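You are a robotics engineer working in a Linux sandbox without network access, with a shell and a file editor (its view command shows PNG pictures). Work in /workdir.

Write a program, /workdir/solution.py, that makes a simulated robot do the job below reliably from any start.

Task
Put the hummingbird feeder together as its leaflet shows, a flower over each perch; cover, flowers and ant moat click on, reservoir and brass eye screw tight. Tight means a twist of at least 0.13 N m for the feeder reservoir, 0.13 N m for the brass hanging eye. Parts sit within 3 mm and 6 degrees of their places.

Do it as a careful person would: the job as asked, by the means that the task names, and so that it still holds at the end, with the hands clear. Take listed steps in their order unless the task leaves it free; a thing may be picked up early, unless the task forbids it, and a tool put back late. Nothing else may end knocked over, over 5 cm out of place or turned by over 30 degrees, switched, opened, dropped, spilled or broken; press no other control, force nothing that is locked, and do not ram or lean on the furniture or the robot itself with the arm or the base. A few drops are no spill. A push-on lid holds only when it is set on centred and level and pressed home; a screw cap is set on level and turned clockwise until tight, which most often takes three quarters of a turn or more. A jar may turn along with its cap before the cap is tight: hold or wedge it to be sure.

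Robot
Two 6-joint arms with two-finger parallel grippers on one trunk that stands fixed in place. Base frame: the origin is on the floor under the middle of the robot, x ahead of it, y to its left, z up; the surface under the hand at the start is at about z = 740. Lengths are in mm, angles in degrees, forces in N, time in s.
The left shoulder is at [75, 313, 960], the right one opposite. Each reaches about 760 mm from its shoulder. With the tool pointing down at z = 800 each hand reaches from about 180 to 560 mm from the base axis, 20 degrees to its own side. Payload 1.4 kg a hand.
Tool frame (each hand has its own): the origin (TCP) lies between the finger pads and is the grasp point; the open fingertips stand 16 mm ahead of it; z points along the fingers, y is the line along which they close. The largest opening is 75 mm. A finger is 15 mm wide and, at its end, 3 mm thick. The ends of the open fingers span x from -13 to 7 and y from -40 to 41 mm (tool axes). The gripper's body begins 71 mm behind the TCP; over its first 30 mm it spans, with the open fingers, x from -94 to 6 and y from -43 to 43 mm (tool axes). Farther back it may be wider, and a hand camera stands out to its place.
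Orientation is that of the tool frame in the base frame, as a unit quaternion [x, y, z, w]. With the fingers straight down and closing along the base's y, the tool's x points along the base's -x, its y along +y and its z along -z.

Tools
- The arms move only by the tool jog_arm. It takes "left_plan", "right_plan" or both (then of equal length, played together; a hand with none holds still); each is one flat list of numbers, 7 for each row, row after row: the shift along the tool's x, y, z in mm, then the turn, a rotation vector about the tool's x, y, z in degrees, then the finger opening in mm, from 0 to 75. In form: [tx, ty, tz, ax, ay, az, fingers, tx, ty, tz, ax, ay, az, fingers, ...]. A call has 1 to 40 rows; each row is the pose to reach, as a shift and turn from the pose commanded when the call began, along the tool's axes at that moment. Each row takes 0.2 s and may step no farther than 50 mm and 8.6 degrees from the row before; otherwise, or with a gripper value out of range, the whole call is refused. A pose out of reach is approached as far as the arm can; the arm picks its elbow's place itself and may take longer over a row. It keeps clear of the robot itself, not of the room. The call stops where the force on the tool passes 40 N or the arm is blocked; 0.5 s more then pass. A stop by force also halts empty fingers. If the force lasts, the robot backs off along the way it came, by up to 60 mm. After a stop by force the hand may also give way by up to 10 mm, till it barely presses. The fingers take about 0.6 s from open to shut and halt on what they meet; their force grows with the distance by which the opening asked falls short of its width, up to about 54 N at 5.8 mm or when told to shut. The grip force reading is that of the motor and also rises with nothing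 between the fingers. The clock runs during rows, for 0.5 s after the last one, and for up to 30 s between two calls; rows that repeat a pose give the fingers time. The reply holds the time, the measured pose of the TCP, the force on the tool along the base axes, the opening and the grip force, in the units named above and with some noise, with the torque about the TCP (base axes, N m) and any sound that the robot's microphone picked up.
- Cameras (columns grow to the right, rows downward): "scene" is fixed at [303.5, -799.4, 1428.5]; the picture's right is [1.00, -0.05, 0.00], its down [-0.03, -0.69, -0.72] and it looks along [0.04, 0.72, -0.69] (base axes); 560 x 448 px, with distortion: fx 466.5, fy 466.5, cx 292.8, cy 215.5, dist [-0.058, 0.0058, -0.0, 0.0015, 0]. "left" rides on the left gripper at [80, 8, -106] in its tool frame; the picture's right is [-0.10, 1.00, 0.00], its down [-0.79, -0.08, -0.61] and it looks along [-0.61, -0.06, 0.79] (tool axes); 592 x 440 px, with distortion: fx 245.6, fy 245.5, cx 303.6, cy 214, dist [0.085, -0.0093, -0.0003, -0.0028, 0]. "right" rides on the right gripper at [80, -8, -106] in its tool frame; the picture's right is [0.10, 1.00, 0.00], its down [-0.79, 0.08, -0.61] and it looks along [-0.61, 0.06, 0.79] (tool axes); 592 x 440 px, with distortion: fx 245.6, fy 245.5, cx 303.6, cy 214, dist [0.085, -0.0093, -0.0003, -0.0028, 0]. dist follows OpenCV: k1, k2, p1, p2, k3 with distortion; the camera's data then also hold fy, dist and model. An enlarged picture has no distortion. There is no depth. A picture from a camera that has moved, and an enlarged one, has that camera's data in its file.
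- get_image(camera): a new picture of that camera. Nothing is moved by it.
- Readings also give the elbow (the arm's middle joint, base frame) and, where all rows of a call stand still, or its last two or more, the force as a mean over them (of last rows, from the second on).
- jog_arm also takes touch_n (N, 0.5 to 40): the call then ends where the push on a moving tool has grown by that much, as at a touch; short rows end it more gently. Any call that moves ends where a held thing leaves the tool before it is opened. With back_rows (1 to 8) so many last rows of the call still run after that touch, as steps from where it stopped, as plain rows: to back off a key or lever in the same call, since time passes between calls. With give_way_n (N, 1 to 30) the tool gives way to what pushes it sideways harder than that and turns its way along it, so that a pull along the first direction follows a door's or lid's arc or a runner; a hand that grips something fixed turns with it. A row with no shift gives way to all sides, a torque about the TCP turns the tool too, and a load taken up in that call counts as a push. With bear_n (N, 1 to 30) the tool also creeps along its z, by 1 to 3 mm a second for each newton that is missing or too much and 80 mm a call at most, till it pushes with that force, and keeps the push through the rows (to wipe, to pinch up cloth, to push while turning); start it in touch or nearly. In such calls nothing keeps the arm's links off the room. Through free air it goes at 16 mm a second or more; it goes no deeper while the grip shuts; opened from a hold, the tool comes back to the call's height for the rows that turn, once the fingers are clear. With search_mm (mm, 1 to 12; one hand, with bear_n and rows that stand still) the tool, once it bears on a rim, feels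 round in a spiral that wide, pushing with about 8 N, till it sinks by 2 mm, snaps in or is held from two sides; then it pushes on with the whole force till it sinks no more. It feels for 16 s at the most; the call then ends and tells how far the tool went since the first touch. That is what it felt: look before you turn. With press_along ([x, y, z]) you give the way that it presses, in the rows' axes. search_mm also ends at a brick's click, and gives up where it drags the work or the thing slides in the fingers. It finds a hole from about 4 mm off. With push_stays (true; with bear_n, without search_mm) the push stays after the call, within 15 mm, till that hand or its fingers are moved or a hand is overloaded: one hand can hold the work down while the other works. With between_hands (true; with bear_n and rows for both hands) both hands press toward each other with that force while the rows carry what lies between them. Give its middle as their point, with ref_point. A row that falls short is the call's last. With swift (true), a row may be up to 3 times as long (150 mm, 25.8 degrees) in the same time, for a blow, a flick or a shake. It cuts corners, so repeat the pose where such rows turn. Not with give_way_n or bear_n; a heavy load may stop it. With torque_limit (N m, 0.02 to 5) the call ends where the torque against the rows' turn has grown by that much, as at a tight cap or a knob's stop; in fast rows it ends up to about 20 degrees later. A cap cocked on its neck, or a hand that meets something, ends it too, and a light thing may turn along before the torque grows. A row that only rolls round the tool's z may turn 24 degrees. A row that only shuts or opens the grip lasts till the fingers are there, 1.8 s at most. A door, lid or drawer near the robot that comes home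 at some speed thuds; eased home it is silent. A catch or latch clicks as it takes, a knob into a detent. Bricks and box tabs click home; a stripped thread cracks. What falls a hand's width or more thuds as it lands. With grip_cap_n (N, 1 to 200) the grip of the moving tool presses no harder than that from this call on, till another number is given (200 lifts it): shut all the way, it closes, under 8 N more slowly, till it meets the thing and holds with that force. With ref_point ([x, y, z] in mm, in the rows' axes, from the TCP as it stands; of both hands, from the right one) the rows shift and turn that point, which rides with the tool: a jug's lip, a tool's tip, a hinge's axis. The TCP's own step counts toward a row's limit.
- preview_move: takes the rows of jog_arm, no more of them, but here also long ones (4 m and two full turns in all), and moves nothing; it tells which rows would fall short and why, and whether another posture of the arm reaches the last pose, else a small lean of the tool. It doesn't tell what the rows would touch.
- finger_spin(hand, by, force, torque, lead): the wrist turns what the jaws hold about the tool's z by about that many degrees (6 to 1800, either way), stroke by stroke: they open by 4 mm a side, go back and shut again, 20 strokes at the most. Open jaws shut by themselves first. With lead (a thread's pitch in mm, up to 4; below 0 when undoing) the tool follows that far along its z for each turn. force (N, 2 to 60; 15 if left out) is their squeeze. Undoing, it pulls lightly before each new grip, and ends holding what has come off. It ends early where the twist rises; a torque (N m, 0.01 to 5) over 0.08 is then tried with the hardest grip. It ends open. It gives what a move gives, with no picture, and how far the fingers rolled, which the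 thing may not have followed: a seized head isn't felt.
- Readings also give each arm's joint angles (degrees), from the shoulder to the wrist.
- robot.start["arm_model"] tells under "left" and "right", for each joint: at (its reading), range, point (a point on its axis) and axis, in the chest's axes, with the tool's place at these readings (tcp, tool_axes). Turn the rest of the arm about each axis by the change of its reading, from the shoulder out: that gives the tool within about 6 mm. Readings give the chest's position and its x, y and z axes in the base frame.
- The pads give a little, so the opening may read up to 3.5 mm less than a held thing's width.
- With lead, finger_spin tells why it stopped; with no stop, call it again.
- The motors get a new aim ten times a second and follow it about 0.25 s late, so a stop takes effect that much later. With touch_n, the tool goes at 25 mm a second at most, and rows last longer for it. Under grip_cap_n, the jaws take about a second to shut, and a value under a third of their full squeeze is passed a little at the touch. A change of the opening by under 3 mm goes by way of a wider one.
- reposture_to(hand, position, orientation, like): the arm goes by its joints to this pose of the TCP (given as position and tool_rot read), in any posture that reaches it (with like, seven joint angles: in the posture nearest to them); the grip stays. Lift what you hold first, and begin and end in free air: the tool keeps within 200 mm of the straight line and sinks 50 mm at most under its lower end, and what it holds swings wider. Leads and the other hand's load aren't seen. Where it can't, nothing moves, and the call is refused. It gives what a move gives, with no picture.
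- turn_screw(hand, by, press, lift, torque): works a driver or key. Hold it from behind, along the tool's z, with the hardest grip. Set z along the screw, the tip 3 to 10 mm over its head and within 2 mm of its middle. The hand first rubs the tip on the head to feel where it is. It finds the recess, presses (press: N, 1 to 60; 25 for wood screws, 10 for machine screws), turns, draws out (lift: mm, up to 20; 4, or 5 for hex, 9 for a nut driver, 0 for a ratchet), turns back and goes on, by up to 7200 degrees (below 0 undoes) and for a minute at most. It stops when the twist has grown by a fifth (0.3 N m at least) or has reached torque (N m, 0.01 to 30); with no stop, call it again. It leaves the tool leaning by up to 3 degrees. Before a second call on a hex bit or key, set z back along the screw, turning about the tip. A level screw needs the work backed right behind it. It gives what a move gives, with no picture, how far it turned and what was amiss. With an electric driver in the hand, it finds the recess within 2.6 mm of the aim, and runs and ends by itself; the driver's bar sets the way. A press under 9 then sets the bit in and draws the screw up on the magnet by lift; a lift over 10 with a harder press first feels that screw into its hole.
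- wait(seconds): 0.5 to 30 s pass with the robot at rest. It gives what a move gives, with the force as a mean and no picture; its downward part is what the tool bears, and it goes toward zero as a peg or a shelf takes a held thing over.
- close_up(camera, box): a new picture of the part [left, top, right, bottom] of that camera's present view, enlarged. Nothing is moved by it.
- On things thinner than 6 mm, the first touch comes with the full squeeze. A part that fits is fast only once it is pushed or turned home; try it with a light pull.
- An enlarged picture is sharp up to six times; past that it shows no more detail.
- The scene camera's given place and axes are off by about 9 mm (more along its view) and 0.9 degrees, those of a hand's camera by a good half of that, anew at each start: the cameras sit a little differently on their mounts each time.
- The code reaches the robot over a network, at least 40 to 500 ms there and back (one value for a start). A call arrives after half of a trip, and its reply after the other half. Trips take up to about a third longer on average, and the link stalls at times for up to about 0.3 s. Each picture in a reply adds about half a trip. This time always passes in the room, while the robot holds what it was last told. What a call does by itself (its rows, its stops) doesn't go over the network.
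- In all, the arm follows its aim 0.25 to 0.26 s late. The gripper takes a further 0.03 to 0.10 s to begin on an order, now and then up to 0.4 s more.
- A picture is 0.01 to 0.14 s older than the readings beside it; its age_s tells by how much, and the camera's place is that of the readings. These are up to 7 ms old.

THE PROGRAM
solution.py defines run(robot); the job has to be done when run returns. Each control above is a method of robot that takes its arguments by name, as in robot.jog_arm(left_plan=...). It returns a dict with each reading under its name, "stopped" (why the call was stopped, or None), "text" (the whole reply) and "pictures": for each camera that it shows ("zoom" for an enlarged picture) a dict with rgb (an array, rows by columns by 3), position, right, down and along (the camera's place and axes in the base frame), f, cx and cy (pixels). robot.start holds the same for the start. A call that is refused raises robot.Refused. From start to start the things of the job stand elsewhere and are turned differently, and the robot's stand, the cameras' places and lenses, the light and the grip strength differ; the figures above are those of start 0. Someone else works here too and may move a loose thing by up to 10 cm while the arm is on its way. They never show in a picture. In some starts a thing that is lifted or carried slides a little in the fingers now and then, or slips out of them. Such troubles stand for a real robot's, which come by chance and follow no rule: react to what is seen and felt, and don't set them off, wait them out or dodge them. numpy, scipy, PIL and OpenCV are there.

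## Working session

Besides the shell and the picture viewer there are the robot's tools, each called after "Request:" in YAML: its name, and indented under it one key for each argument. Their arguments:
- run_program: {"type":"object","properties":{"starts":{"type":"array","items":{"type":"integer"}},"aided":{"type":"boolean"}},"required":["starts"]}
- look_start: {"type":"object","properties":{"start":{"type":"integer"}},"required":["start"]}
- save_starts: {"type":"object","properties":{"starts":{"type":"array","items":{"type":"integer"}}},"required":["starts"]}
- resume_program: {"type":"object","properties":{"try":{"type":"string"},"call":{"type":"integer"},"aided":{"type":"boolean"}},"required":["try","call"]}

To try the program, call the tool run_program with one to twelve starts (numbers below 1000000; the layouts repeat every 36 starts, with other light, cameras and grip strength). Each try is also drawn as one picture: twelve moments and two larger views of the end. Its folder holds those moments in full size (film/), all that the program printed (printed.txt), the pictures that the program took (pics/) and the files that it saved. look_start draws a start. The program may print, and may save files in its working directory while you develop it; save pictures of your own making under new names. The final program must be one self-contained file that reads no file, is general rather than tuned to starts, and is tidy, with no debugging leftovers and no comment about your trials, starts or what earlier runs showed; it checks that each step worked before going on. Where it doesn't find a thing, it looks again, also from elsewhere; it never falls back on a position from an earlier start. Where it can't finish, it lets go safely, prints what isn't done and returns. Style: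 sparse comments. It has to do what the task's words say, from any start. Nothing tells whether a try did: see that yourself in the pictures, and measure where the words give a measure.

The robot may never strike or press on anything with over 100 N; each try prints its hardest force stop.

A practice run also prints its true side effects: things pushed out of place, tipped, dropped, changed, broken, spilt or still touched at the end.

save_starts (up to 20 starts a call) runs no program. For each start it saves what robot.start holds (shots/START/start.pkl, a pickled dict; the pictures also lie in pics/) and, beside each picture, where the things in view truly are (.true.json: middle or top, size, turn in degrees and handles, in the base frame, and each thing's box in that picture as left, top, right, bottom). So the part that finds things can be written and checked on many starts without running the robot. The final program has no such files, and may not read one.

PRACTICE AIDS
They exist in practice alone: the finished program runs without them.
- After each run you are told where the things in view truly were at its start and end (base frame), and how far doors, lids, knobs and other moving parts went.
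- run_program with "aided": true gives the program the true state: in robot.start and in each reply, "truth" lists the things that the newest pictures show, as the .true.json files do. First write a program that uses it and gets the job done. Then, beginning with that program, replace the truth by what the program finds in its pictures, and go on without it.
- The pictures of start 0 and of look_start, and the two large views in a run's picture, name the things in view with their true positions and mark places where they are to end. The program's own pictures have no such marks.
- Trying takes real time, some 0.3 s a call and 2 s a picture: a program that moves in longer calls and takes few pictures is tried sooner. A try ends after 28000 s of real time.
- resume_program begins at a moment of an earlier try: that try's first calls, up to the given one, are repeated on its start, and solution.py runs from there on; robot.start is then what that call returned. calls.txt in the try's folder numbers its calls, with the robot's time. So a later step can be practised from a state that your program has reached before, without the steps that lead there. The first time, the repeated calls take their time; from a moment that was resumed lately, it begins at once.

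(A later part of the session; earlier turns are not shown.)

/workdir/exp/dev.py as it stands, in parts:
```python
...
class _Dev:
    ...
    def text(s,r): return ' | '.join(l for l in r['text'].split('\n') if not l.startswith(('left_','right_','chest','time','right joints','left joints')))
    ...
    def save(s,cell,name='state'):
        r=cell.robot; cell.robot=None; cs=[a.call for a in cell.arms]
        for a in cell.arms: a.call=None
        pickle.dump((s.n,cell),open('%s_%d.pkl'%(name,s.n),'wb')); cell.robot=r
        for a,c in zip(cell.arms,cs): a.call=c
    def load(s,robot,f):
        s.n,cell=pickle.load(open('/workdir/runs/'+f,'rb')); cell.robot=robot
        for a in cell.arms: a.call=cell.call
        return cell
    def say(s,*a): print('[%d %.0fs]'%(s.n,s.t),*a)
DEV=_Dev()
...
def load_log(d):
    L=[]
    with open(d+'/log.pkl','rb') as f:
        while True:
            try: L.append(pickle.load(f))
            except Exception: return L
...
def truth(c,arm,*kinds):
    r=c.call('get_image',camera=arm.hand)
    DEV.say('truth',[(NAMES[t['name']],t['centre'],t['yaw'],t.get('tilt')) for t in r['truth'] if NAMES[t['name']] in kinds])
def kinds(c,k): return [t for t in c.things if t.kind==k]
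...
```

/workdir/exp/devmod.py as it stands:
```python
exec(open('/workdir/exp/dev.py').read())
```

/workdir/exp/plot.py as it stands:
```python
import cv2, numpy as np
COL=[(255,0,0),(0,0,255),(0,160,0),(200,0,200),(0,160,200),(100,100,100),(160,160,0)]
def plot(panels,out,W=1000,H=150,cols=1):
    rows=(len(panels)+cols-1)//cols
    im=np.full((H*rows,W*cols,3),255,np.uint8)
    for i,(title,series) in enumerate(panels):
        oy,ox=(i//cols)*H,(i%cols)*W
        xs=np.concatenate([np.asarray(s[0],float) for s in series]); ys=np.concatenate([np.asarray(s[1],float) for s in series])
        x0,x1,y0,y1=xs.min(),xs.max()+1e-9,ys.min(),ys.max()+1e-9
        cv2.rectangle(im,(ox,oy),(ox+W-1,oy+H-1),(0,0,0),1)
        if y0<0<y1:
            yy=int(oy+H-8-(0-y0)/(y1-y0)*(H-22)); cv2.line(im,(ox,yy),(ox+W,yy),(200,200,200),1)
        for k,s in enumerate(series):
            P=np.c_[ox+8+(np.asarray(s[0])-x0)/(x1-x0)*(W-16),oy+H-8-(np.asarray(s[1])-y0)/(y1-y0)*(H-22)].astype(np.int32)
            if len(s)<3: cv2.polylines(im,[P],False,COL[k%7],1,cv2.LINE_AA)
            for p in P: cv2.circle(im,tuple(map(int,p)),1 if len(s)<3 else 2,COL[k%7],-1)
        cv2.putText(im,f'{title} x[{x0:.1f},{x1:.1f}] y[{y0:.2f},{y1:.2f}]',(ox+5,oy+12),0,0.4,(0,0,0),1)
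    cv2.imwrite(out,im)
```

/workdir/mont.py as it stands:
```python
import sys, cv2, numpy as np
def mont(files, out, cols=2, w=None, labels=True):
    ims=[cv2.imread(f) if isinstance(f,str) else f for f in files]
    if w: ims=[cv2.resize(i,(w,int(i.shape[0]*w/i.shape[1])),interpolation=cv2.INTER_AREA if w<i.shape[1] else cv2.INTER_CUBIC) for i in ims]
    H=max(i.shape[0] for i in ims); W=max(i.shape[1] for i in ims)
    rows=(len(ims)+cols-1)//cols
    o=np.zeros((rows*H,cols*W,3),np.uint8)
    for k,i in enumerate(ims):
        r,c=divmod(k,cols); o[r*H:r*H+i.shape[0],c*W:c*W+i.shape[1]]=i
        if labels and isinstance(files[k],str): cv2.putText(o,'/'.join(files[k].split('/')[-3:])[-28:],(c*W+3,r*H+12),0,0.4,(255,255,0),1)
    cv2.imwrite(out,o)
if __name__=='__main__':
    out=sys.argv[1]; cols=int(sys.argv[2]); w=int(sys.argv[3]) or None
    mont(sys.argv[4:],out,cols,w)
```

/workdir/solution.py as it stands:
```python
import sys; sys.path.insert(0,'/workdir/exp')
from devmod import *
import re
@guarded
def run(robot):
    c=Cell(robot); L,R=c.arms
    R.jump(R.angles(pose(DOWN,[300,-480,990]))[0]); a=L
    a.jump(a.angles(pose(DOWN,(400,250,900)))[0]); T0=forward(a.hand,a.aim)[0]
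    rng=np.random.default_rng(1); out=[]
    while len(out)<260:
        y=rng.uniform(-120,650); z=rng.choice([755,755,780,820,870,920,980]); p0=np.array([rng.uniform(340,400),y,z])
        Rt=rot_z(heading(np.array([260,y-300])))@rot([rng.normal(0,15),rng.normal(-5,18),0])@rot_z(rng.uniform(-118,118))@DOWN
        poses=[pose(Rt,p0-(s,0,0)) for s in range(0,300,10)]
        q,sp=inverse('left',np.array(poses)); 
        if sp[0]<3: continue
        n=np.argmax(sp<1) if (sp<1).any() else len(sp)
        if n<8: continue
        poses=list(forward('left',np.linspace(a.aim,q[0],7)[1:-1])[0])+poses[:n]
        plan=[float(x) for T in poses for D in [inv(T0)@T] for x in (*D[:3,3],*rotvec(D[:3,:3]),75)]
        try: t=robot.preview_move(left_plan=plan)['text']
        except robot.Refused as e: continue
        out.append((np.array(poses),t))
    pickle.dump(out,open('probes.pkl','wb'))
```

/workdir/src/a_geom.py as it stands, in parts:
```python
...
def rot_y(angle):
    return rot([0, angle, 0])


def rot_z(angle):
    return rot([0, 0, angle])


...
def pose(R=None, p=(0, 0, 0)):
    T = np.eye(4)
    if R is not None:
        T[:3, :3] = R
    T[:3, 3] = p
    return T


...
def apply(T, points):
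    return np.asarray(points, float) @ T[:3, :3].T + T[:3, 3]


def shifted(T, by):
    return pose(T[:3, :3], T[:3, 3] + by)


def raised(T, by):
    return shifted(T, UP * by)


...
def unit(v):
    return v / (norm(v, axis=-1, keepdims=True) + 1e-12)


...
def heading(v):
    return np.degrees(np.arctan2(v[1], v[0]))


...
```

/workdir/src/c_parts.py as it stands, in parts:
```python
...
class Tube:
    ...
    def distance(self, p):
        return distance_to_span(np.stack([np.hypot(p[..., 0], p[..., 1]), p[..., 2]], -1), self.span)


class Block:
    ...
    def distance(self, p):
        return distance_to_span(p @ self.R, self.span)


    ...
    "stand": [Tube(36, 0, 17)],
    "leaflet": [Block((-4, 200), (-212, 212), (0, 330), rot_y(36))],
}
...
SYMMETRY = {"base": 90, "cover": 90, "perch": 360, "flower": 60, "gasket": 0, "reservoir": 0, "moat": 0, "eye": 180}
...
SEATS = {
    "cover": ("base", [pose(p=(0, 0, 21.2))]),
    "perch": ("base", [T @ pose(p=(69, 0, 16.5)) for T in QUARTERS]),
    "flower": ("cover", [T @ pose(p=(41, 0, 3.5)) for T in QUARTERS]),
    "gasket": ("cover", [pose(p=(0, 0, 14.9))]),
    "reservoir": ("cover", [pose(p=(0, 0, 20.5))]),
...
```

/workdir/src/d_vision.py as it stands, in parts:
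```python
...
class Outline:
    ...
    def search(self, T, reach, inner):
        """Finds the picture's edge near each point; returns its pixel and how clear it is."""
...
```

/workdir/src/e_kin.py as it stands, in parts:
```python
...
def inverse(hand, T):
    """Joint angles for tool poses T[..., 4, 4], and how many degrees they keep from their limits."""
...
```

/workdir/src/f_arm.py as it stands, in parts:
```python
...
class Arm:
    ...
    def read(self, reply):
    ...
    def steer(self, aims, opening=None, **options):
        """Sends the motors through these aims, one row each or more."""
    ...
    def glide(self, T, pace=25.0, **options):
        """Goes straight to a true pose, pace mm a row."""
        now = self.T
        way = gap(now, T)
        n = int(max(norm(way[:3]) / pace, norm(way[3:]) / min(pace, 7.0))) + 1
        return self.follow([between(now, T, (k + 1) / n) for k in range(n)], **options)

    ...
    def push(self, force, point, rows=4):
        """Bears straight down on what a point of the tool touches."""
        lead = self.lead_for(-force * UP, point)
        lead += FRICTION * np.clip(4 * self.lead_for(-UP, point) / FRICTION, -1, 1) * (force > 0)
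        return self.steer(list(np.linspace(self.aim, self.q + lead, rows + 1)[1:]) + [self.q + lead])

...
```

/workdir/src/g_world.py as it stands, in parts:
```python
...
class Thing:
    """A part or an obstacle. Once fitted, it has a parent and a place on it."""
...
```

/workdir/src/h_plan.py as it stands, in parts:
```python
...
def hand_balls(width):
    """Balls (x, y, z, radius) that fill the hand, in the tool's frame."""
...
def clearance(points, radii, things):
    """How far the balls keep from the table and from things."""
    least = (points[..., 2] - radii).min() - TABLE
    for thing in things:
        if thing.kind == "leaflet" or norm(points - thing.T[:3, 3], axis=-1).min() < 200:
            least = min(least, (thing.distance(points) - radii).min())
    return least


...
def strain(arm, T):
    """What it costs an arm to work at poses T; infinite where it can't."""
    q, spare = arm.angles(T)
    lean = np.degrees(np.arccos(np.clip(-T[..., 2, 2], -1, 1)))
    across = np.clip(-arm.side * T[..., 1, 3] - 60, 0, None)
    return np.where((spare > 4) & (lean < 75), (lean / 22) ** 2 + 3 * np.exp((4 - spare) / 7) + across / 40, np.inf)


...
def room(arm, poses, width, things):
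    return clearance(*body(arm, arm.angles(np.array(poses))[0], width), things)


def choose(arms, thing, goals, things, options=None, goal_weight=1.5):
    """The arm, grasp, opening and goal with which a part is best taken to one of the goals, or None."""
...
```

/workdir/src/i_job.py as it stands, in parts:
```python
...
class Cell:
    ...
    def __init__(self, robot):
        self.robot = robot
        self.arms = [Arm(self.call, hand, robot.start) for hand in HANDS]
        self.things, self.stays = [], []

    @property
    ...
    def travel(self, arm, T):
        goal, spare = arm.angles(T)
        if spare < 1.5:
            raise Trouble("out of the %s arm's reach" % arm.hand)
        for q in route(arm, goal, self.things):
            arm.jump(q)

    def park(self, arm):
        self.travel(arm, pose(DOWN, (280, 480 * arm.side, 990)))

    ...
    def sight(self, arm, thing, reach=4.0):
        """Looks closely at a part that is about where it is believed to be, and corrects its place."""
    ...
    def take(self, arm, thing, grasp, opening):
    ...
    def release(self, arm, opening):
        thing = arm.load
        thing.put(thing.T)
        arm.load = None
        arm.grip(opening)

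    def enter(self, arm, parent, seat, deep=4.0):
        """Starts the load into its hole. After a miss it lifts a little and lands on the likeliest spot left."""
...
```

```bash
cd /workdir; cat > exp/an12.py <<'E'
import sys,re; sys.path.insert(0,'/workdir/exp')
from devmod import *
from collections import Counter
P=pickle.load(open('runs/018_start16/probes.pkl','rb'))
print(Counter(re.sub(r'[\d.]+|row[\d, ]+','',t)[:110] for p,t in P).most_common(8))
D=[]
for p,t in P:
    m=re.search(r"\(row (\d+): the arm would meet the robot's body; short by ([\d.]+)",t)
    if m and int(m[1])>6:
        k=int(m[1])-1; D.append(shifted(p[k],(min(float(m[2]),14),0,0)))
D=np.array(D); print(len(D)); pickle.dump(D,open('tmp/probeT.pkl','wb'))
from scipy.optimize import least_squares
B=hand_balls(75); pts=B[:,:3]@D[:,:3,:3].transpose(0,2,1)+D[:,None,:3,3]
def res(x): return (Block((-300,x[0]),(-x[1],x[1]),(x[2],x[3])).distance(pts)-B[:,3]).min(1)-x[4]
r=least_squares(res,[110,450,860,895,10],loss='soft_l1',f_scale=4); print(r.x,np.percentile(r.fun,[0,5,25,50,75,95,100]))
x=r.x; k=(Block((-300,x[0]),(-x[1],x[1]),(x[2],x[3])).distance(pts)-B[:,3]).argmin(1)
for i in np.argsort(r.fun)[::max(len(D)//36,1)]: print('%.0f'%r.fun[i],D[i,:3,3].round(),B[k[i]].round(),pts[i,k[i]].round(),(apply(inv(D[i]),pts[i,k[i]]-(1,0,0))-B[k[i],:3]).round(1))
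E
python3 exp/an12.py
```

```text
[("left hand would fall short: (: the arm would meet the robot's body; short by  mm and  degrees; no clear postur", 177), ('every is in reach', 81), ("left hand would fall short: (: the arm would meet the robot's body; short by  mm and  degrees; another posture", 2)]
179
[221.53 486.72 774.94 937.59 -64.84] [-36.43 -15.31  -3.72   0.01   4.22  33.47  79.4 ]
-36 [288. -18. 755.] [-105.    0. -180.   52.] [131. -49. 888.] [-0.8 -0.4 -0.4]
-19 [256. -92. 755.] [  89.    0. -119.   25.] [163. -92. 871.] [ 1.   0.1 -0. ]
-15 [260.   2. 755.] [-105.    0. -180.   52.] [159. -94. 909.] [-0.4 -0.9 -0.3]
-12 [161.  48. 755.] [  89.    0. -119.   25.] [133. 113. 886.] [0.8 0.4 0.4]
-9 [132.  90. 870.] [  4. -38.  16.   0.] [ 91.  92. 864.] [ 0.  -1.   0.2]
-8 [184. 324. 755.] [  89.    0. -119.   25.] [121. 328. 890.] [0.9 0.4 0.2]
-8 [ 266. -116.  755.] [  89.    0. -119.   25.] [ 174. -133.  871.] [ 0.8  0.5 -0.1]
-7 [273. -65. 755.] [  89.    0. -119.   25.] [175. -22. 858.] [ 0.9 -0.3 -0.1]
-5 [219.  -5. 820.] [ -5.  54. -78.  19.] [170.  47. 882.] [ 0.8  0.5 -0.3]
-4 [292. -14. 755.] [  89.    0. -119.   25.] [177.  32. 837.] [ 0.9 -0.2 -0.3]
-4 [307. 414. 755.] [  89.    0. -119.   25.] [178. 386. 822.] [ 0.9  0.1 -0.4]
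-4 [269.  40. 755.] [  89.    0. -119.   25.] [178.  11. 869.] [ 0.7  0.6 -0.2]
-4 [165. 509. 820.] [ -5. -54. -78.  19.] [172. 435. 878.] [ 0.8 -0.4  0.4]
-3 [278. 208. 780.] [-89. -54. -78.  19.] [173. 182. 851.] [-0.7 -0.7 -0.1]
-3 [235. 321. 755.] [ -5. -54. -78.  19.] [171. 310. 824.] [ 0.1 -1.  -0.2]
-3 [260. 244. 755.] [-89. -54. -78.  19.] [173. 188. 833.] [-0.4 -0.9 -0.1]
-2 [190. 152. 820.] [  7.  60. -52.   4.] [158. 203. 873.] [ 0.9  0.2 -0.2]
-2 [168. 406. 870.] [ 7. 38.  6.  0.] [131. 420. 871.] [0.5 0.8 0.1]
-1 [ 232. -107.  755.] [ -5. -54. -78.  19.] [174. -93. 829.] [ 0.3 -0.9 -0.1]
-1 [189. 501. 755.] [ -5. -54. -78.  19.] [165. 440. 823.] [ 0.8 -0.6  0. ]
-1 [227. 254. 755.] [  89.    0. -119.   25.] [181. 380. 818.] [ 0.4 -0.9 -0.1]
-0 [268. 123. 755.] [-89. -54. -78.  19.] [175. 111. 845.] [-0.8 -0.6  0.1]
-0 [215. 451. 755.] [-26.  54. -78.  19.] [176. 433. 843.] [-0.4  0.9  0.2]
0 [212.  39. 820.] [  7.  60. -52.   4.] [161.  74. 870.] [0.5 0.8 0.1]
0 [216.  67. 820.] [-52. -52. -32.   3.] [160.  41. 870.] [-0.3 -0.9  0.3]
0 [222. 204. 755.] [ -5.  54. -78.  19.] [176. 222. 836.] [0.4 0.9 0. ]
1 [219.   5. 780.] [ -5.  54. -78.  19.] [177.  40. 857.] [0.5 0.9 0. ]
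1 [259.  78. 780.] [-89. -54. -78.  19.] [177.  34. 870.] [-0.6 -0.8  0.2]
2 [234. 455. 755.] [ -5.  54. -78.  19.] [177. 431. 827.] [-0.7  0.7 -0.2]
2 [229.  95. 755.] [-89. -54. -78.  19.] [178.  29. 855.] [-0.2 -1.   0.2]
3 [281. 207. 755.] [-105.    0. -180.   52.] [184. 141. 928.] [-0.6 -0.8 -0.2]
3 [221.  82. 755.] [ -5. -54. -78.  19.] [179.  77. 839.] [ 0.3 -0.9  0.1]
3 [208. 240. 780.] [  7.  60. -52.   4.] [164. 258. 844.] [0.3 0.9 0.3]
4 [235.  67. 755.] [-89. -54. -78.  19.] [180.  15. 860.] [-0.3 -0.9  0.3]
5 [224. 409. 820.] [-41.  56. -42.   3.] [165. 428. 872.] [-0.6  0.8  0.2]
5 [300. -26. 755.] [  89.    0. -119.   25.] [187. -78. 835.] [ 0.5  0.6 -0.6]
7 [171. 444. 870.] [  7. -38.  12.   0.] [164. 405. 859.] [1.  0.1 0.2]
8 [176. 423. 755.] [ -5. -54. -78.  19.] [183. 386. 842.] [ 1.  -0.2  0.2]
9 [192. 178. 820.] [  7. -40.  12.   0.] [166. 147. 832.] [ 0.9 -0.4  0.3]
11 [189. 372. 780.] [ -5. -54. -78.  19.] [187. 303. 845.] [ 0.8 -0.5  0.3]
17 [167. 190. 920.] [ 7. 40. 12.  0.] [171. 220. 890.] [ 0.8 -0.  -0.7]
23 [162. 282. 920.] [ -7. -39.  16.   0.] [163. 247. 896.] [ 1.  -0.1  0.1]
30 [170. 266. 920.] [-7. 38. 16.  0.] [140. 291. 903.] [0.6 0.8 0.2]
38 [187. 274. 920.] [ 4. 38. 16.  0.] [150. 257. 912.] [-0.3  0.9  0.2]
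61 [283. 328. 920.] [ -5.  54. -78.  19.] [215. 385. 953.] [ 0.6  0.4 -0.7]
```

```bash
cd /workdir; cat > exp/an13.py <<'E'
import sys,re; sys.path.insert(0,'/workdir/exp')
from devmod import *
D=pickle.load(open('tmp/probeT.pkl','rb'))
from scipy.optimize import least_squares
B0=hand_balls(75)
def dist(x):
    B=B0.copy(); B[-1]=(x[6],0,x[7],x[8]); i=np.flatnonzero(B[:,3]==52)[0]; B[i]=(x[9],0,x[10],x[11])
    pts=B[:,:3]@D[:,:3,:3].transpose(0,2,1)+D[:,None,:3,3]
    a=Block((-300,x[0]),(-x[1],x[1]),(x[2],x[3])).distance(pts)-B[:,3]
    b=Tube(x[4],880,x[5]).distance(pts-(60,300,0))-B[:,3]
    return np.minimum(a,b),B,pts,a.min(1)>b.min(1)
x0=np.array([140,450,850,885,60,1020,89,-119,25,-105,-180,52.])
def res(x): return np.r_[dist(x)[0].min(1)-15,(x-x0)*np.r_[[0.01]*6,[0.3]*6]]
r=least_squares(res,x0,loss='soft_l1',f_scale=3); print(r.x,np.percentile(r.fun[:len(D)],[0,5,25,50,75,95,100]))
d,B,pts,cyl=dist(r.x); k=d.argmin(1); o=np.argsort(r.fun[:len(D)])
for i in np.r_[o[:6],o[-12:]]: print('%.0f'%r.fun[i],cyl[i],D[i,:3,3].round(),B[k[i]].round(),pts[i,k[i]].round(),inverse('left',D[i])[0].round())
E
python3 exp/an13.py
```

```text
[ 143.67  417.87  830.56  864.48    8.51  871.26   86.22 -134.65   18.16 -102.89 -195.97   25.71] [-16.51  -9.2   -3.05  -0.41   3.68  27.27  78.05]
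-17 False [145. 366. 870.] [ 4. 38. 16.  0.] [104. 369. 863.] [-36. -19. 146.  59. 103.  47.]
-16 False [132.  90. 870.] [  4. -38.  16.   0.] [ 91.  92. 864.] [ 59.  -8. 138.  39.  67. -30.]
-15 False [141. 196. 870.] [-7. 38. 16.  0.] [107. 220. 865.] [ 23. -10. 145.  63.  83.  83.]
-14 False [133. 192. 870.] [ -7. -38.  16.   0.] [ 92. 185. 865.] [ 52.  -8. 140.  58.  78. -38.]
-13 False [171. 346. 755.] [  48.    0. -122.   10.] [141. 384. 877.] [-27.  21. 148.  27.  79. -31.]
-12 False [168. 406. 870.] [ 7. 38. 12.  0.] [130. 421. 865.] [-38. -11. 141.  52. 102.  22.]
27 False [134. 248. 920.] [  4. -38.  16.   0.] [ 96. 238. 906.] [ 42. -32. 141.  72.  87. -27.]
27 False [180. 279. 920.] [ 4. 38. 16.  0.] [141. 283. 906.] [  6. -30. 139.  75. 102.  88.]
27 False [179. 280. 920.] [ -7. -38.  16.   0.] [141. 269. 907.] [ 25. -26. 138.  71.  88. -58.]
29 False [179. 294. 920.] [  4. -38.  16.   0.] [140. 296. 908.] [ 12. -28. 138.  74.  82. -76.]
31 False [216. 328. 870.] [ 7. 42.  0.  1.] [190. 361. 870.] [-14. -10. 140.  50.  90.  14.]
32 False [187. 274. 920.] [ 4. 38. 16.  0.] [150. 257. 912.] [ -6. -24. 138.  78.  91. 103.]
48 False [191. 446. 920.] [ 7. 38. 12.  0.] [162. 466. 901.] [-56. -28. 140.  46.  81.   0.]
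51 False [220. 364. 870.] [ 7. 40. 12.  0.] [209. 405. 871.] [ -4.  -7. 139.  48. 108.   1.]
58 False [229. 347. 870.] [  7.  48. -23.   2.] [215. 395. 889.] [-17. -18. 145.  42.  85. -13.]
70 False [130.  42. 980.] [ -7. -39.  16.   0.] [115.  68. 950.] [ 99.  -5. 117.  61. 118. -54.]
73 False [113. 392. 980.] [  4. -39.  16.   0.] [113. 360. 952.] [-29. -49. 134.  78. 101. -30.]
78 False [283. 328. 920.] [  86.    0. -135.   18.] [137. 297. 976.] [-29. -34. 151.  28.  63.  13.]
```

```bash
cd /workdir; python3 - <<'E'
p='/workdir/src/c_parts.py'; s=open(p).read()
s=s.replace('''    "leaflet": [Block''','''    "robot": [Block((-300, 163), (-440, 440), (70, 142))]
             + [Block((-20, 150), (y - 80, y + 80), (100, 300)) for y in (-300, 300)],
    "leaflet": [Block''')
open(p,'w').write(s)
p='/workdir/src/h_plan.py'; s=open(p).read()
s=s.replace('''if thing.kind == "leaflet" or norm''','''if thing.kind in ("leaflet", "robot") or norm''')
open(p,'w').write(s)
p='/workdir/src/i_job.py'; s=open(p).read()
s=s.replace('''        self.things, self.stays = [], []
''','''        self.things, self.stays = [Thing("robot", pose(p=(0, 0, TABLE)))], []
''')
open(p,'w').write(s)
p='/workdir/exp/dev.py'; s=open(p).read()
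s=s.replace('''        return cell
''','''        if not kinds(cell,'robot'): cell.things.append(Thing("robot", pose(p=(0, 0, TABLE))))
        return cell
''')
open(p,'w').write(s)
E
python3 - <<'E'
import sys; sys.path.insert(0,'/workdir/exp')
from devmod import *
D=pickle.load(open('tmp/probeT.pkl','rb')); B=hand_balls(75); pts=B[:,:3]@D[:,:3,:3].transpose(0,2,1)+D[:,None,:3,3]
d=(Thing("robot", pose(p=(0, 0, TABLE))).distance(pts)-B[:,3]).min(1); print(np.percentile(d,[0,5,25,50,75,90,95,100])); print(D[d>0][:,:3,3].round())
E
python3 - <<'E'
s=open('/workdir/solution.py').read()
open('/workdir/solution.py','w').write('''import sys; sys.path.insert(0,'/workdir/exp')
from devmod import *
exec(open('/workdir/exp/steps.py').read())
@guarded
def run(robot):
    c=DEV.load(robot,'014_start16/state_149.pkl'); L,R=c.arms
    base,cover=c.base,kinds(c,'cover')[0]; P=kinds(c,'perch'); F=kinds(c,'flower')
    P[0].put(c.goal,parent=base); c.park(L)
    free=list(SEATS['flower'][1])
    for f in F[1:3]:
        s=do(c,f,cover,free,[R]); free=[S for S in free if norm(S[:3,3]-s[:3,3])>5]
    free=[S for S in SEATS['perch'][1] if norm(S[:3,3]-P[0].pose[:3,3])>15]
    for p in (P[3],P[1]):
        s=do(c,p,base,free,[R]); free=[S for S in free if norm(S[:3,3]-s[:3,3])>5]
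''')
open('/workdir/exp/steps.py','w').write('''
def look(c,arm,part):
    d=unit((part.T[:3,3]-arm.shoulder)*(1,1,0))
    Ts=[pose(rot_z(heading(d))@rot_y(-l)@rot_z(y)@DOWN,part.middle)@pose(p=(-30,0,-100)) for l in (15,0,30) for y in (0,45,-45,90,-90)]
    T=min(Ts,key=lambda T: strain(arm,T)+100*(room(arm,[T],75,c.things)<10))
    c.travel(arm,T); arm.steer([arm.aim]*3,75); c.sight(arm,part,9)
def get(c,part,parent,seats,arms):
    look(c,arms[0],part)
    goals=[parent.T@S@pose(rot_z(a)) for S in seats for a in range(0,360,SYMMETRY[part.kind] or 30)]
    arm,grasp,opening,goal=choose(arms,part,goals,c.things)
    seat=inv(parent.T)@goal
    c.take(arm,part,grasp,opening); DEV.say('hold',gap(inv(grasp.T),part.pose))
    return arm,grasp,seat
def do(c,part,parent,seats,arms):
    arm,grasp,seat=get(c,part,parent,seats,arms)
    c.enter(arm,parent,seat); goal=parent.T@seat
    r=arm.glide(raised(arm.T,goal[2,3]-part.T[2,3]-1),3,rest=1); DEV.say('down',gap(goal,part.T),arm.force,DEV.text(r))
    for F in (5,12,0):
        r=arm.push(F,part.T[:3,3]); DEV.say(F,gap(goal,part.T),arm.force,DEV.text(r))
    c.release(arm,grasp.width+10); arm.glide(raised(arm.T,50),15,rest=2)
    part.put(goal,parent=parent); truth(c,arm,'base',part.kind); DEV.save(c)
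    return seat
''')
E
```

```text
[-61.83 -49.85 -21.55 -10.78  -6.17  -2.27  -0.93  67.4 ]
[[130.  42. 980.]
 [171. 444. 870.]
 [208. 207. 820.]
 [174. 136. 870.]
 [177. 130. 870.]
 [175.  55. 820.]
 [198. 372. 755.]
 [180.  -3. 870.]]
```

Request:
resume_program:
  try: "014_start16"
  call: 149
  aided: true

```text
start 16: the program ran to its end; ended at 379 s after 190 calls; force stops 0; side effects: feeder flower2 is still touched; picture: runs/019_start16/film.png
truly, at the start (base frame, mm): feeder base middle [362.0, 79.0, 754.0], turned 97.0 degrees; perch middle [529.0, 115.0, 747.0], turned 142.0 degrees; perch middle [247.0, -322.0, 747.0], turned -159.0 degrees; perch middle [560.0, -436.0, 747.0], turned -37.0 degrees; perch middle [344.0, -81.0, 747.0], turned -113.0 degrees; rubber gasket middle [273.0, 432.0, 743.0], turned 176.0 degrees; feeder cover middle [323.0, 260.0, 756.0], turned 79.0 degrees; feeder flower middle [556.0, -189.0, 750.0], turned -103.0 degrees; feeder flower middle [293.0, -41.0, 750.0], turned -83.0 degrees; feeder flower middle [275.0, -141.0, 750.0], turned -54.0 degrees; feeder flower middle [310.0, -425.0, 750.0], turned -51.0 degrees; feeder reservoir middle [488.0, 355.0, 802.0], turned -74.0 degrees; ant moat middle [439.0, 434.0, 761.0], turned 172.0 degrees; brass hanging eye middle [219.0, 141.0, 761.0], turned 171.0 degrees; drying board middle [395.0, -235.0, 749.0], turned -90.0 degrees; bottle stand middle [485.0, 250.0, 748.0], turned -90.0 degrees
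truly, at the end (base frame, mm): feeder base middle [361.0, 78.0, 754.0], turned 97.0 degrees; perch middle [350.0, 162.0, 757.0], turned 97.0 degrees; perch middle [344.0, -81.0, 747.0], turned -113.0 degrees; rubber gasket middle [273.0, 432.0, 743.0], turned 176.0 degrees; feeder cover middle [361.0, 78.0, 778.0], turned -82.0 degrees; feeder flower middle [556.0, -189.0, 750.0], turned -103.0 degrees; feeder flower middle [367.0, 37.0, 775.0], turned 97.0 degrees; feeder flower middle [327.0, 76.0, 784.0], turned -112.0 degrees; feeder reservoir middle [488.0, 355.0, 802.0], turned -74.0 degrees; ant moat middle [439.0, 434.0, 761.0], turned 172.0 degrees; brass hanging eye middle [219.0, 141.0, 761.0], turned 171.0 degrees; bottle stand middle [485.0, 250.0, 748.0], turned -90.0 degrees; drying board middle [395.0, -235.0, 749.0], turned -90.0 degrees; feeder leaflet middle [728.0, 59.0, 873.0], turned -100.0 degrees
06  0.63  0.07  0.74  0.13]
[240 258s] peck [-0.25  1.  ] hover [-0.44  1.28  9.3 ] landed [-0.54  1.14  9.12] then [-0.27  1.49  8.38] [0.  0.3 5.1] 
[244 262s] fit base score 0.76 shown 0.72 [-0.42 -0.08  0.47 -0.03  0.58  0.04]
[249 269s] peck [ 0.25 -1.  ] hover [ 0.45 -0.7   9.07] landed [ 0.5  -0.63  9.02] then [ 0.78 -0.27  7.86] [-0.3  1.2  5.7] 
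[253 273s] fit base score 0.77 shown 0.72 [-0.58  0.13  0.46 -0.01  0.6   0.12]
[256 278s] peck [0.75 1.  ] hover [0.68 0.75 8.74] landed [0.72 0.8  8.62] then [0.64 0.68 8.01] [-0.4  0.   3.1] 
[260 282s] fit base score 0.77 shown 0.72 [-0.72 -0.5   0.07 -0.02  0.55  0.03]
[266 290s] peck [-0.5  -1.25] hover [-0.4  -0.9   8.96] landed [-0.38 -0.88  8.97] then [-0.07 -0.48  7.99] [0.7 0.9 6.4] 
[270 294s] fit base score 0.77 shown 0.73 [-0.29  0.21  0.57  0.02  0.49  0.02]
[273 298s] peck [ 1.75 -0.5 ] hover [ 1.48 -0.66  9.06] landed [ 1.17 -0.48  8.98] then [ 1.11 -0.58  8.06] [-1.9  0.2  4. ] 
[277 303s] fit base score 0.77 shown 0.72 [-0.46 -0.36 -0.07 -0.04  0.47  0.06]
[283 310s] peck [-1.5   0.25] hover [-1.79 -0.06  9.07] landed [-1.8  -0.07  9.07] then [-1.54  0.24  8.4 ] [-0.2  0.   2.5] 
[287 314s] fit base score 0.77 shown 0.72 [-0.28  0.61  0.42  0.06  0.41  0.05]
[291 320s] peck [ 0.25 -2.  ] hover [ 0.07 -2.27  8.43] landed [ 0.43 -1.63  8.51] then [ 0.41 -1.7   7.28] [0.9 0.8 7. ] 
[295 324s] fit base score 0.78 shown 0.73 [-0.23 -0.57 -0.16 -0.01  0.4   0.05]
[301 332s] peck [0.5  1.75] hover [ 1.51  2.96 17.9 ] landed [-0.03  0.68 10.46] then [-0.05  0.58  8.28] [-1.   0.4  4.6] 
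[305 336s] fit base score 0.77 shown 0.72 [-0.58  0.17  0.06  0.02  0.4   0.01]
[308 341s] peck [1.75 1.  ] hover [1.69 0.73 8.99] landed [1.62 0.65 8.99] then [1.61 0.6  8.18] [ 0.2 -0.3  4.6] 
[312 345s] fit base score 0.76 shown 0.72 [ 0.36  0.01  0.55 -0.01  0.28  0.02]
[316 351s] peck [-1.25 -1.75] hover [-1.46 -1.91  9.03] landed [-1.7  -2.25  8.74] then [-1.66 -2.22  8.25] [ 0.8 -0.1  3.3] 
[320 355s] fit base score 0.76 shown 0.73 [-0.75  0.27  0.06  0.07  0.45  0.07]
[326 362s] peck [0.5 2. ] hover [-1.33  0.08  8.9 ] landed [-1.49 -0.13  8.72] then [-1.49 -0.15  8.35] [-1.3 -0.7  3. ] 
[330 367s] fit base score 0.77 shown 0.72 [-0.08 -0.36  0.45 -0.03  0.27  0.02]
[336 374s] peck [0.5 2. ] hover [0.08 2.27 8.77] landed [-0.05  2.09  8.61] then [-0.08  2.02  7.8 ] [-0.4  0.2  5.2] 
[339 378s] CRASH Trouble('the flower did not find its hole') enter:163 < do:16 < run:11 < run:56
[339 378s] cpu 20.38177223
```

```bash
cd /workdir; head -32 runs/019_start16/printed.txt | cut -c1-200; ls runs/019_start16/dbg | head -14 | tr '\n' ' '; python3 mont.py tmp/m.png 4 400 $(ls runs/019_start16/dbg/* | head -12)
```

```text
[153 156s] fit flower score 0.15 shown 1.00 [ 4.61 -0.93  0.03 -0.01  0.09  0.33]
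[153 156s] choose flower 2589 26 0.6 ('right', 0, 49)
[156 160s] fit flower score 0.21 shown 1.00 [2.25 1.59 0.12 0.02 0.04 1.82]
[160 164s] at grasp [-0.82 -0.53  0.53  0.33  1.32  0.08]
[161 165s] gripped 24.9
[163 167s] fit held flower score 0.26 shown 0.78 [-0.01 -0.04  0.03 -0.11 -0.06 -0.03]
[163 167s] hold [-0.64  0.47 -0.51 -0.94 -1.14 -0.22]
[166 170s] fit base score 0.98 shown 0.81 [-0.98 -0.64  1.09 -1.43 -0.17  0.49]
[169 173s] fit base score 0.98 shown 0.75 [ 0.64  0.93  0.43  0.25 -0.13  0.07]
[173 179s] peck [0. 0.] hover [ 0.51  0.64 10.91] landed [ 0.3   0.53 10.23] then [0.76 0.91 7.73] [0.8 0.3 4.5] 
[177 183s] fit base score 0.98 shown 0.76 [ 0.23 -0.53  0.61  0.09 -0.08  0.01]
[182 190s] peck [ 0.  -0.5] hover [-0.51 -0.84  8.29] landed [-0.63 -0.96  8.38] then [-0.47 -0.79  6.2 ] [0.7 0.2 4. ] 
[186 194s] fit base score 0.97 shown 0.75 [ 0.44  0.69  0.18  0.1  -0.16 -0.12]
[191 200s] peck [ 0.5  -0.25] hover [-0.61 -1.29  6.06] landed [-0.52 -1.21  6.49] then [-0.77 -1.45  5.33] [1.2 0.7 4. ] 
[192 201s] down [-0.54 -1.25  4.54 -0.19 -0.36 -0.4 ] [0.6 0.3 5.3] 
[193 203s] 5 [-0.8  -1.93  3.53 -0.31 -0.38 -0.4 ] [0.8 0.5 6.1] 
[194 204s] 12 [-0.98 -3.16 -2.03 -0.67 -0.3  -0.39] [ 1.7  1.5 13.9] heard: snap
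[195 206s] 0 [-0.66 -2.26 -1.49 -0.52 -0.37 -0.37] [-0.2 -0.5  2.1] 
[198 209s] truth [('base', [361.0, 78.0, 754.0], 97.0, 0), ('flower', [367.0, 37.0, 775.0], 97.0, 0), ('flower', [275.0, -141.0, 750.0], -54.0, 0), ('flower', [310.0, -425.0, 750.0], -51.0, 0)]
[201 212s] fit flower score 0.12 shown 1.00 [ 4.63 -0.6   0.27 -0.02  0.07 -0.3 ]
[201 212s] choose flower 1644 85 1.6 ('right', -10, 49)
[205 217s] fit flower score 0.24 shown 1.00 [ 2.21 -0.4   0.45  0.01 -0.21  3.94]
[209 222s] at grasp [-0.27 -0.92  0.51 -0.18  0.04 -0.  ]
[210 223s] gripped 24.8
[212 224s] fit held flower score 0.16 shown 0.67 [-1.01  0.28 -0.44  0.42 -0.05 -0.25]
[212 224s] hold [ 1.47 -0.16 -0.79  0.32  0.33 -0.02]
[215 227s] fit base score 0.79 shown 0.70 [-1.03 -0.2  -0.69 -0.   -0.18 -0.  ]
[218 230s] fit base score 0.77 shown 0.74 [-0.14  0.39 -0.01 -0.05  1.36  0.04]
[223 237s] peck [0. 0.] hover [ 1.12  2.   14.6 ] landed [-0.32 -0.08  8.19] then [-0.36 -0.16  7.74] [-0.7 -0.7  3.6] 
[227 241s] fit base score 0.77 shown 0.72 [-0.02  0.22  0.44  0.01  0.68 -0.  ]
[230 246s] peck [0.5 0. ] hover [0.54 0.07 9.1 ] landed [0.55 0.07 9.1 ] then [0.58 0.11 8.54] [ 0.2 -0.6  3.5] 
[234 250s] fit base score 0.76 shown 0.73 [-0.74  0.06  0.63  0.07  0.74  0.13]
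153_flower.jpg 156_flower.jpg 163_held_flower.jpg 166_base.jpg 169_base.jpg 177_base.jpg 186_base.jpg 201_flower.jpg 205_flower.jpg 212_held_flower.jpg 215_base.jpg 218_base.jpg 227_base.jpg 234_base.jpg 
```

View /workdir/tmp/m.png

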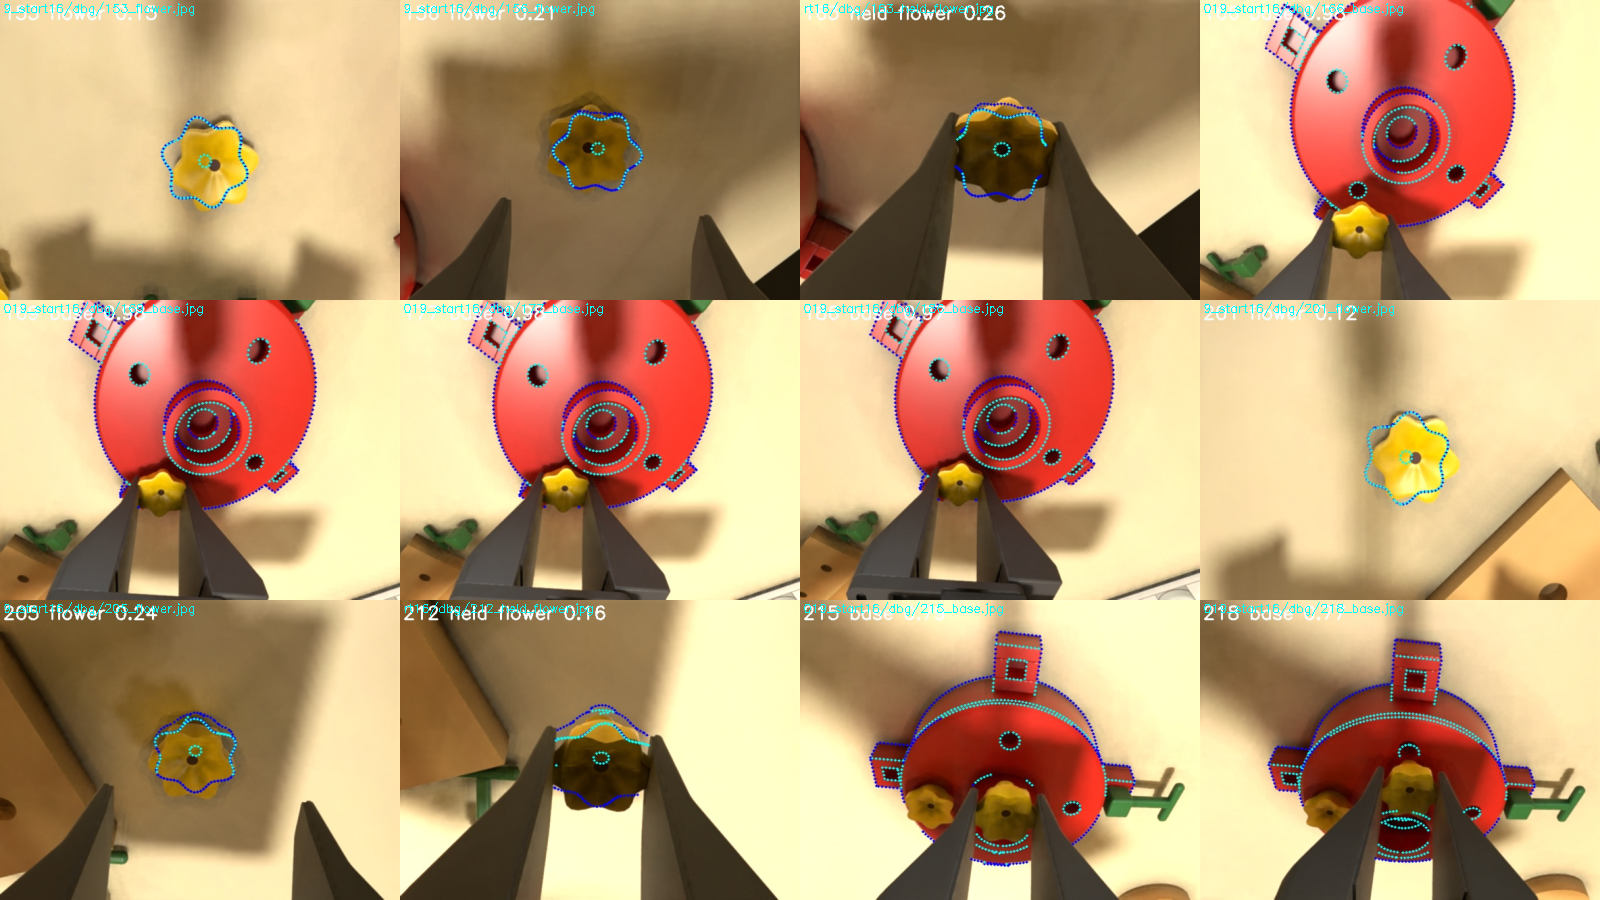

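```bash
cd /workdir; cat > exp/an14.py <<'E'
import sys; sys.path.insert(0,'/workdir/exp')
from devmod import *
from plot import plot
X=[];Y=[];prev={}
for d in sys.argv[1:]:
    prev={}
    for name,k,r in load_log('runs/'+d):
        if name=='reposture_to': prev={}
        if name=='note' and k=='steer':
            h=r['hand']
            if h in prev: X.append(r['q']-prev[h]); Y.append(r['aim']-r['q'])
            prev[h]=r['q']
            if 223<=r['n']<=240 and len(X): print(r['n'],r['rows'],X[-1],Y[-1])
X=np.array(X);Y=np.array(Y); print(len(X))
plot([('j%d'%j,[(np.clip(X[:,j],-2,2),np.clip(Y[:,j],-3,3),1)]) for j in range(6)],'tmp/p.png',450,330,3)
E
python3 exp/an14.py 019_start16
```

```text
223 4 [ 0.1   0.02  0.09 -0.14  0.03  0.04] [ 0.01  1.77  1.3  -1.9   0.26  0.03]
224 4 [ 0.05 -0.16 -0.02 -0.08 -0.02  0.01] [-0.04 -1.63  0.4  -0.36  0.12  0.  ]
225 4 [-0.07 -0.05  0.01 -0.   -0.12 -0.07] [ 0.05 -1.7   0.15 -0.14  0.17  0.07]
226 4 [-0.   -0.01 -0.    0.01 -0.   -0.  ] [ 0.02 -1.69  0.06 -0.06  0.07  0.03]
228 2 [-0.06  0.04  0.02 -0.22  0.51  0.05] [ 0.07 -0.84 -0.02 -1.07  1.02 -0.05]
229 4 [ 0.02  0.06 -0.    0.02 -0.02  0.01] [ 0.    1.49 -0.   -0.44  0.42 -0.03]
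230 5 [ 0.08  0.1   0.02 -0.09 -0.01 -0.01] [ 0.03  1.8   1.44 -2.06  0.3   0.04]
231 4 [-0.   -0.18  0.01 -0.09  0.04 -0.01] [ 0.01 -1.62  0.37 -0.35  0.08  0.03]
232 4 [-0.07 -0.02 -0.   -0.01 -0.07 -0.03] [ 0.07 -1.73  0.15 -0.13  0.11  0.04]
233 4 [-0.03 -0.05  0.07 -0.05 -0.01 -0.01] [ 0.06 -1.68 -0.01 -0.    0.06  0.02]
235 2 [-0.09  0.08 -0.08  0.34 -0.71  0.03] [ 0.1  -0.86  0.04  1.03 -0.89 -0.05]
236 2 [-0.03 -0.   -0.02 -0.03  0.45 -0.02] [ 0.08 -0.43  0.04 -1.28  1.   -0.  ]
237 2 [ 0.07 -0.    0.    0.    0.01  0.13] [-0.03 -0.22  0.02 -0.64  0.49  1.16]
238 2 [-0.04  0.    0.    0.01 -0.11  0.62] [ 0.03 -0.11  0.   -0.33  0.35  0.81]
239 4 [ 0.13  0.08 -0.    0.04  0.06 -0.04] [-0.12  1.51  0.   -0.17  0.08  0.36]
240 5 [ 0.03  0.02  0.17 -0.36 -0.03  0.01] [-0.04  1.86  1.3  -1.84  0.01  0.45]
150
```

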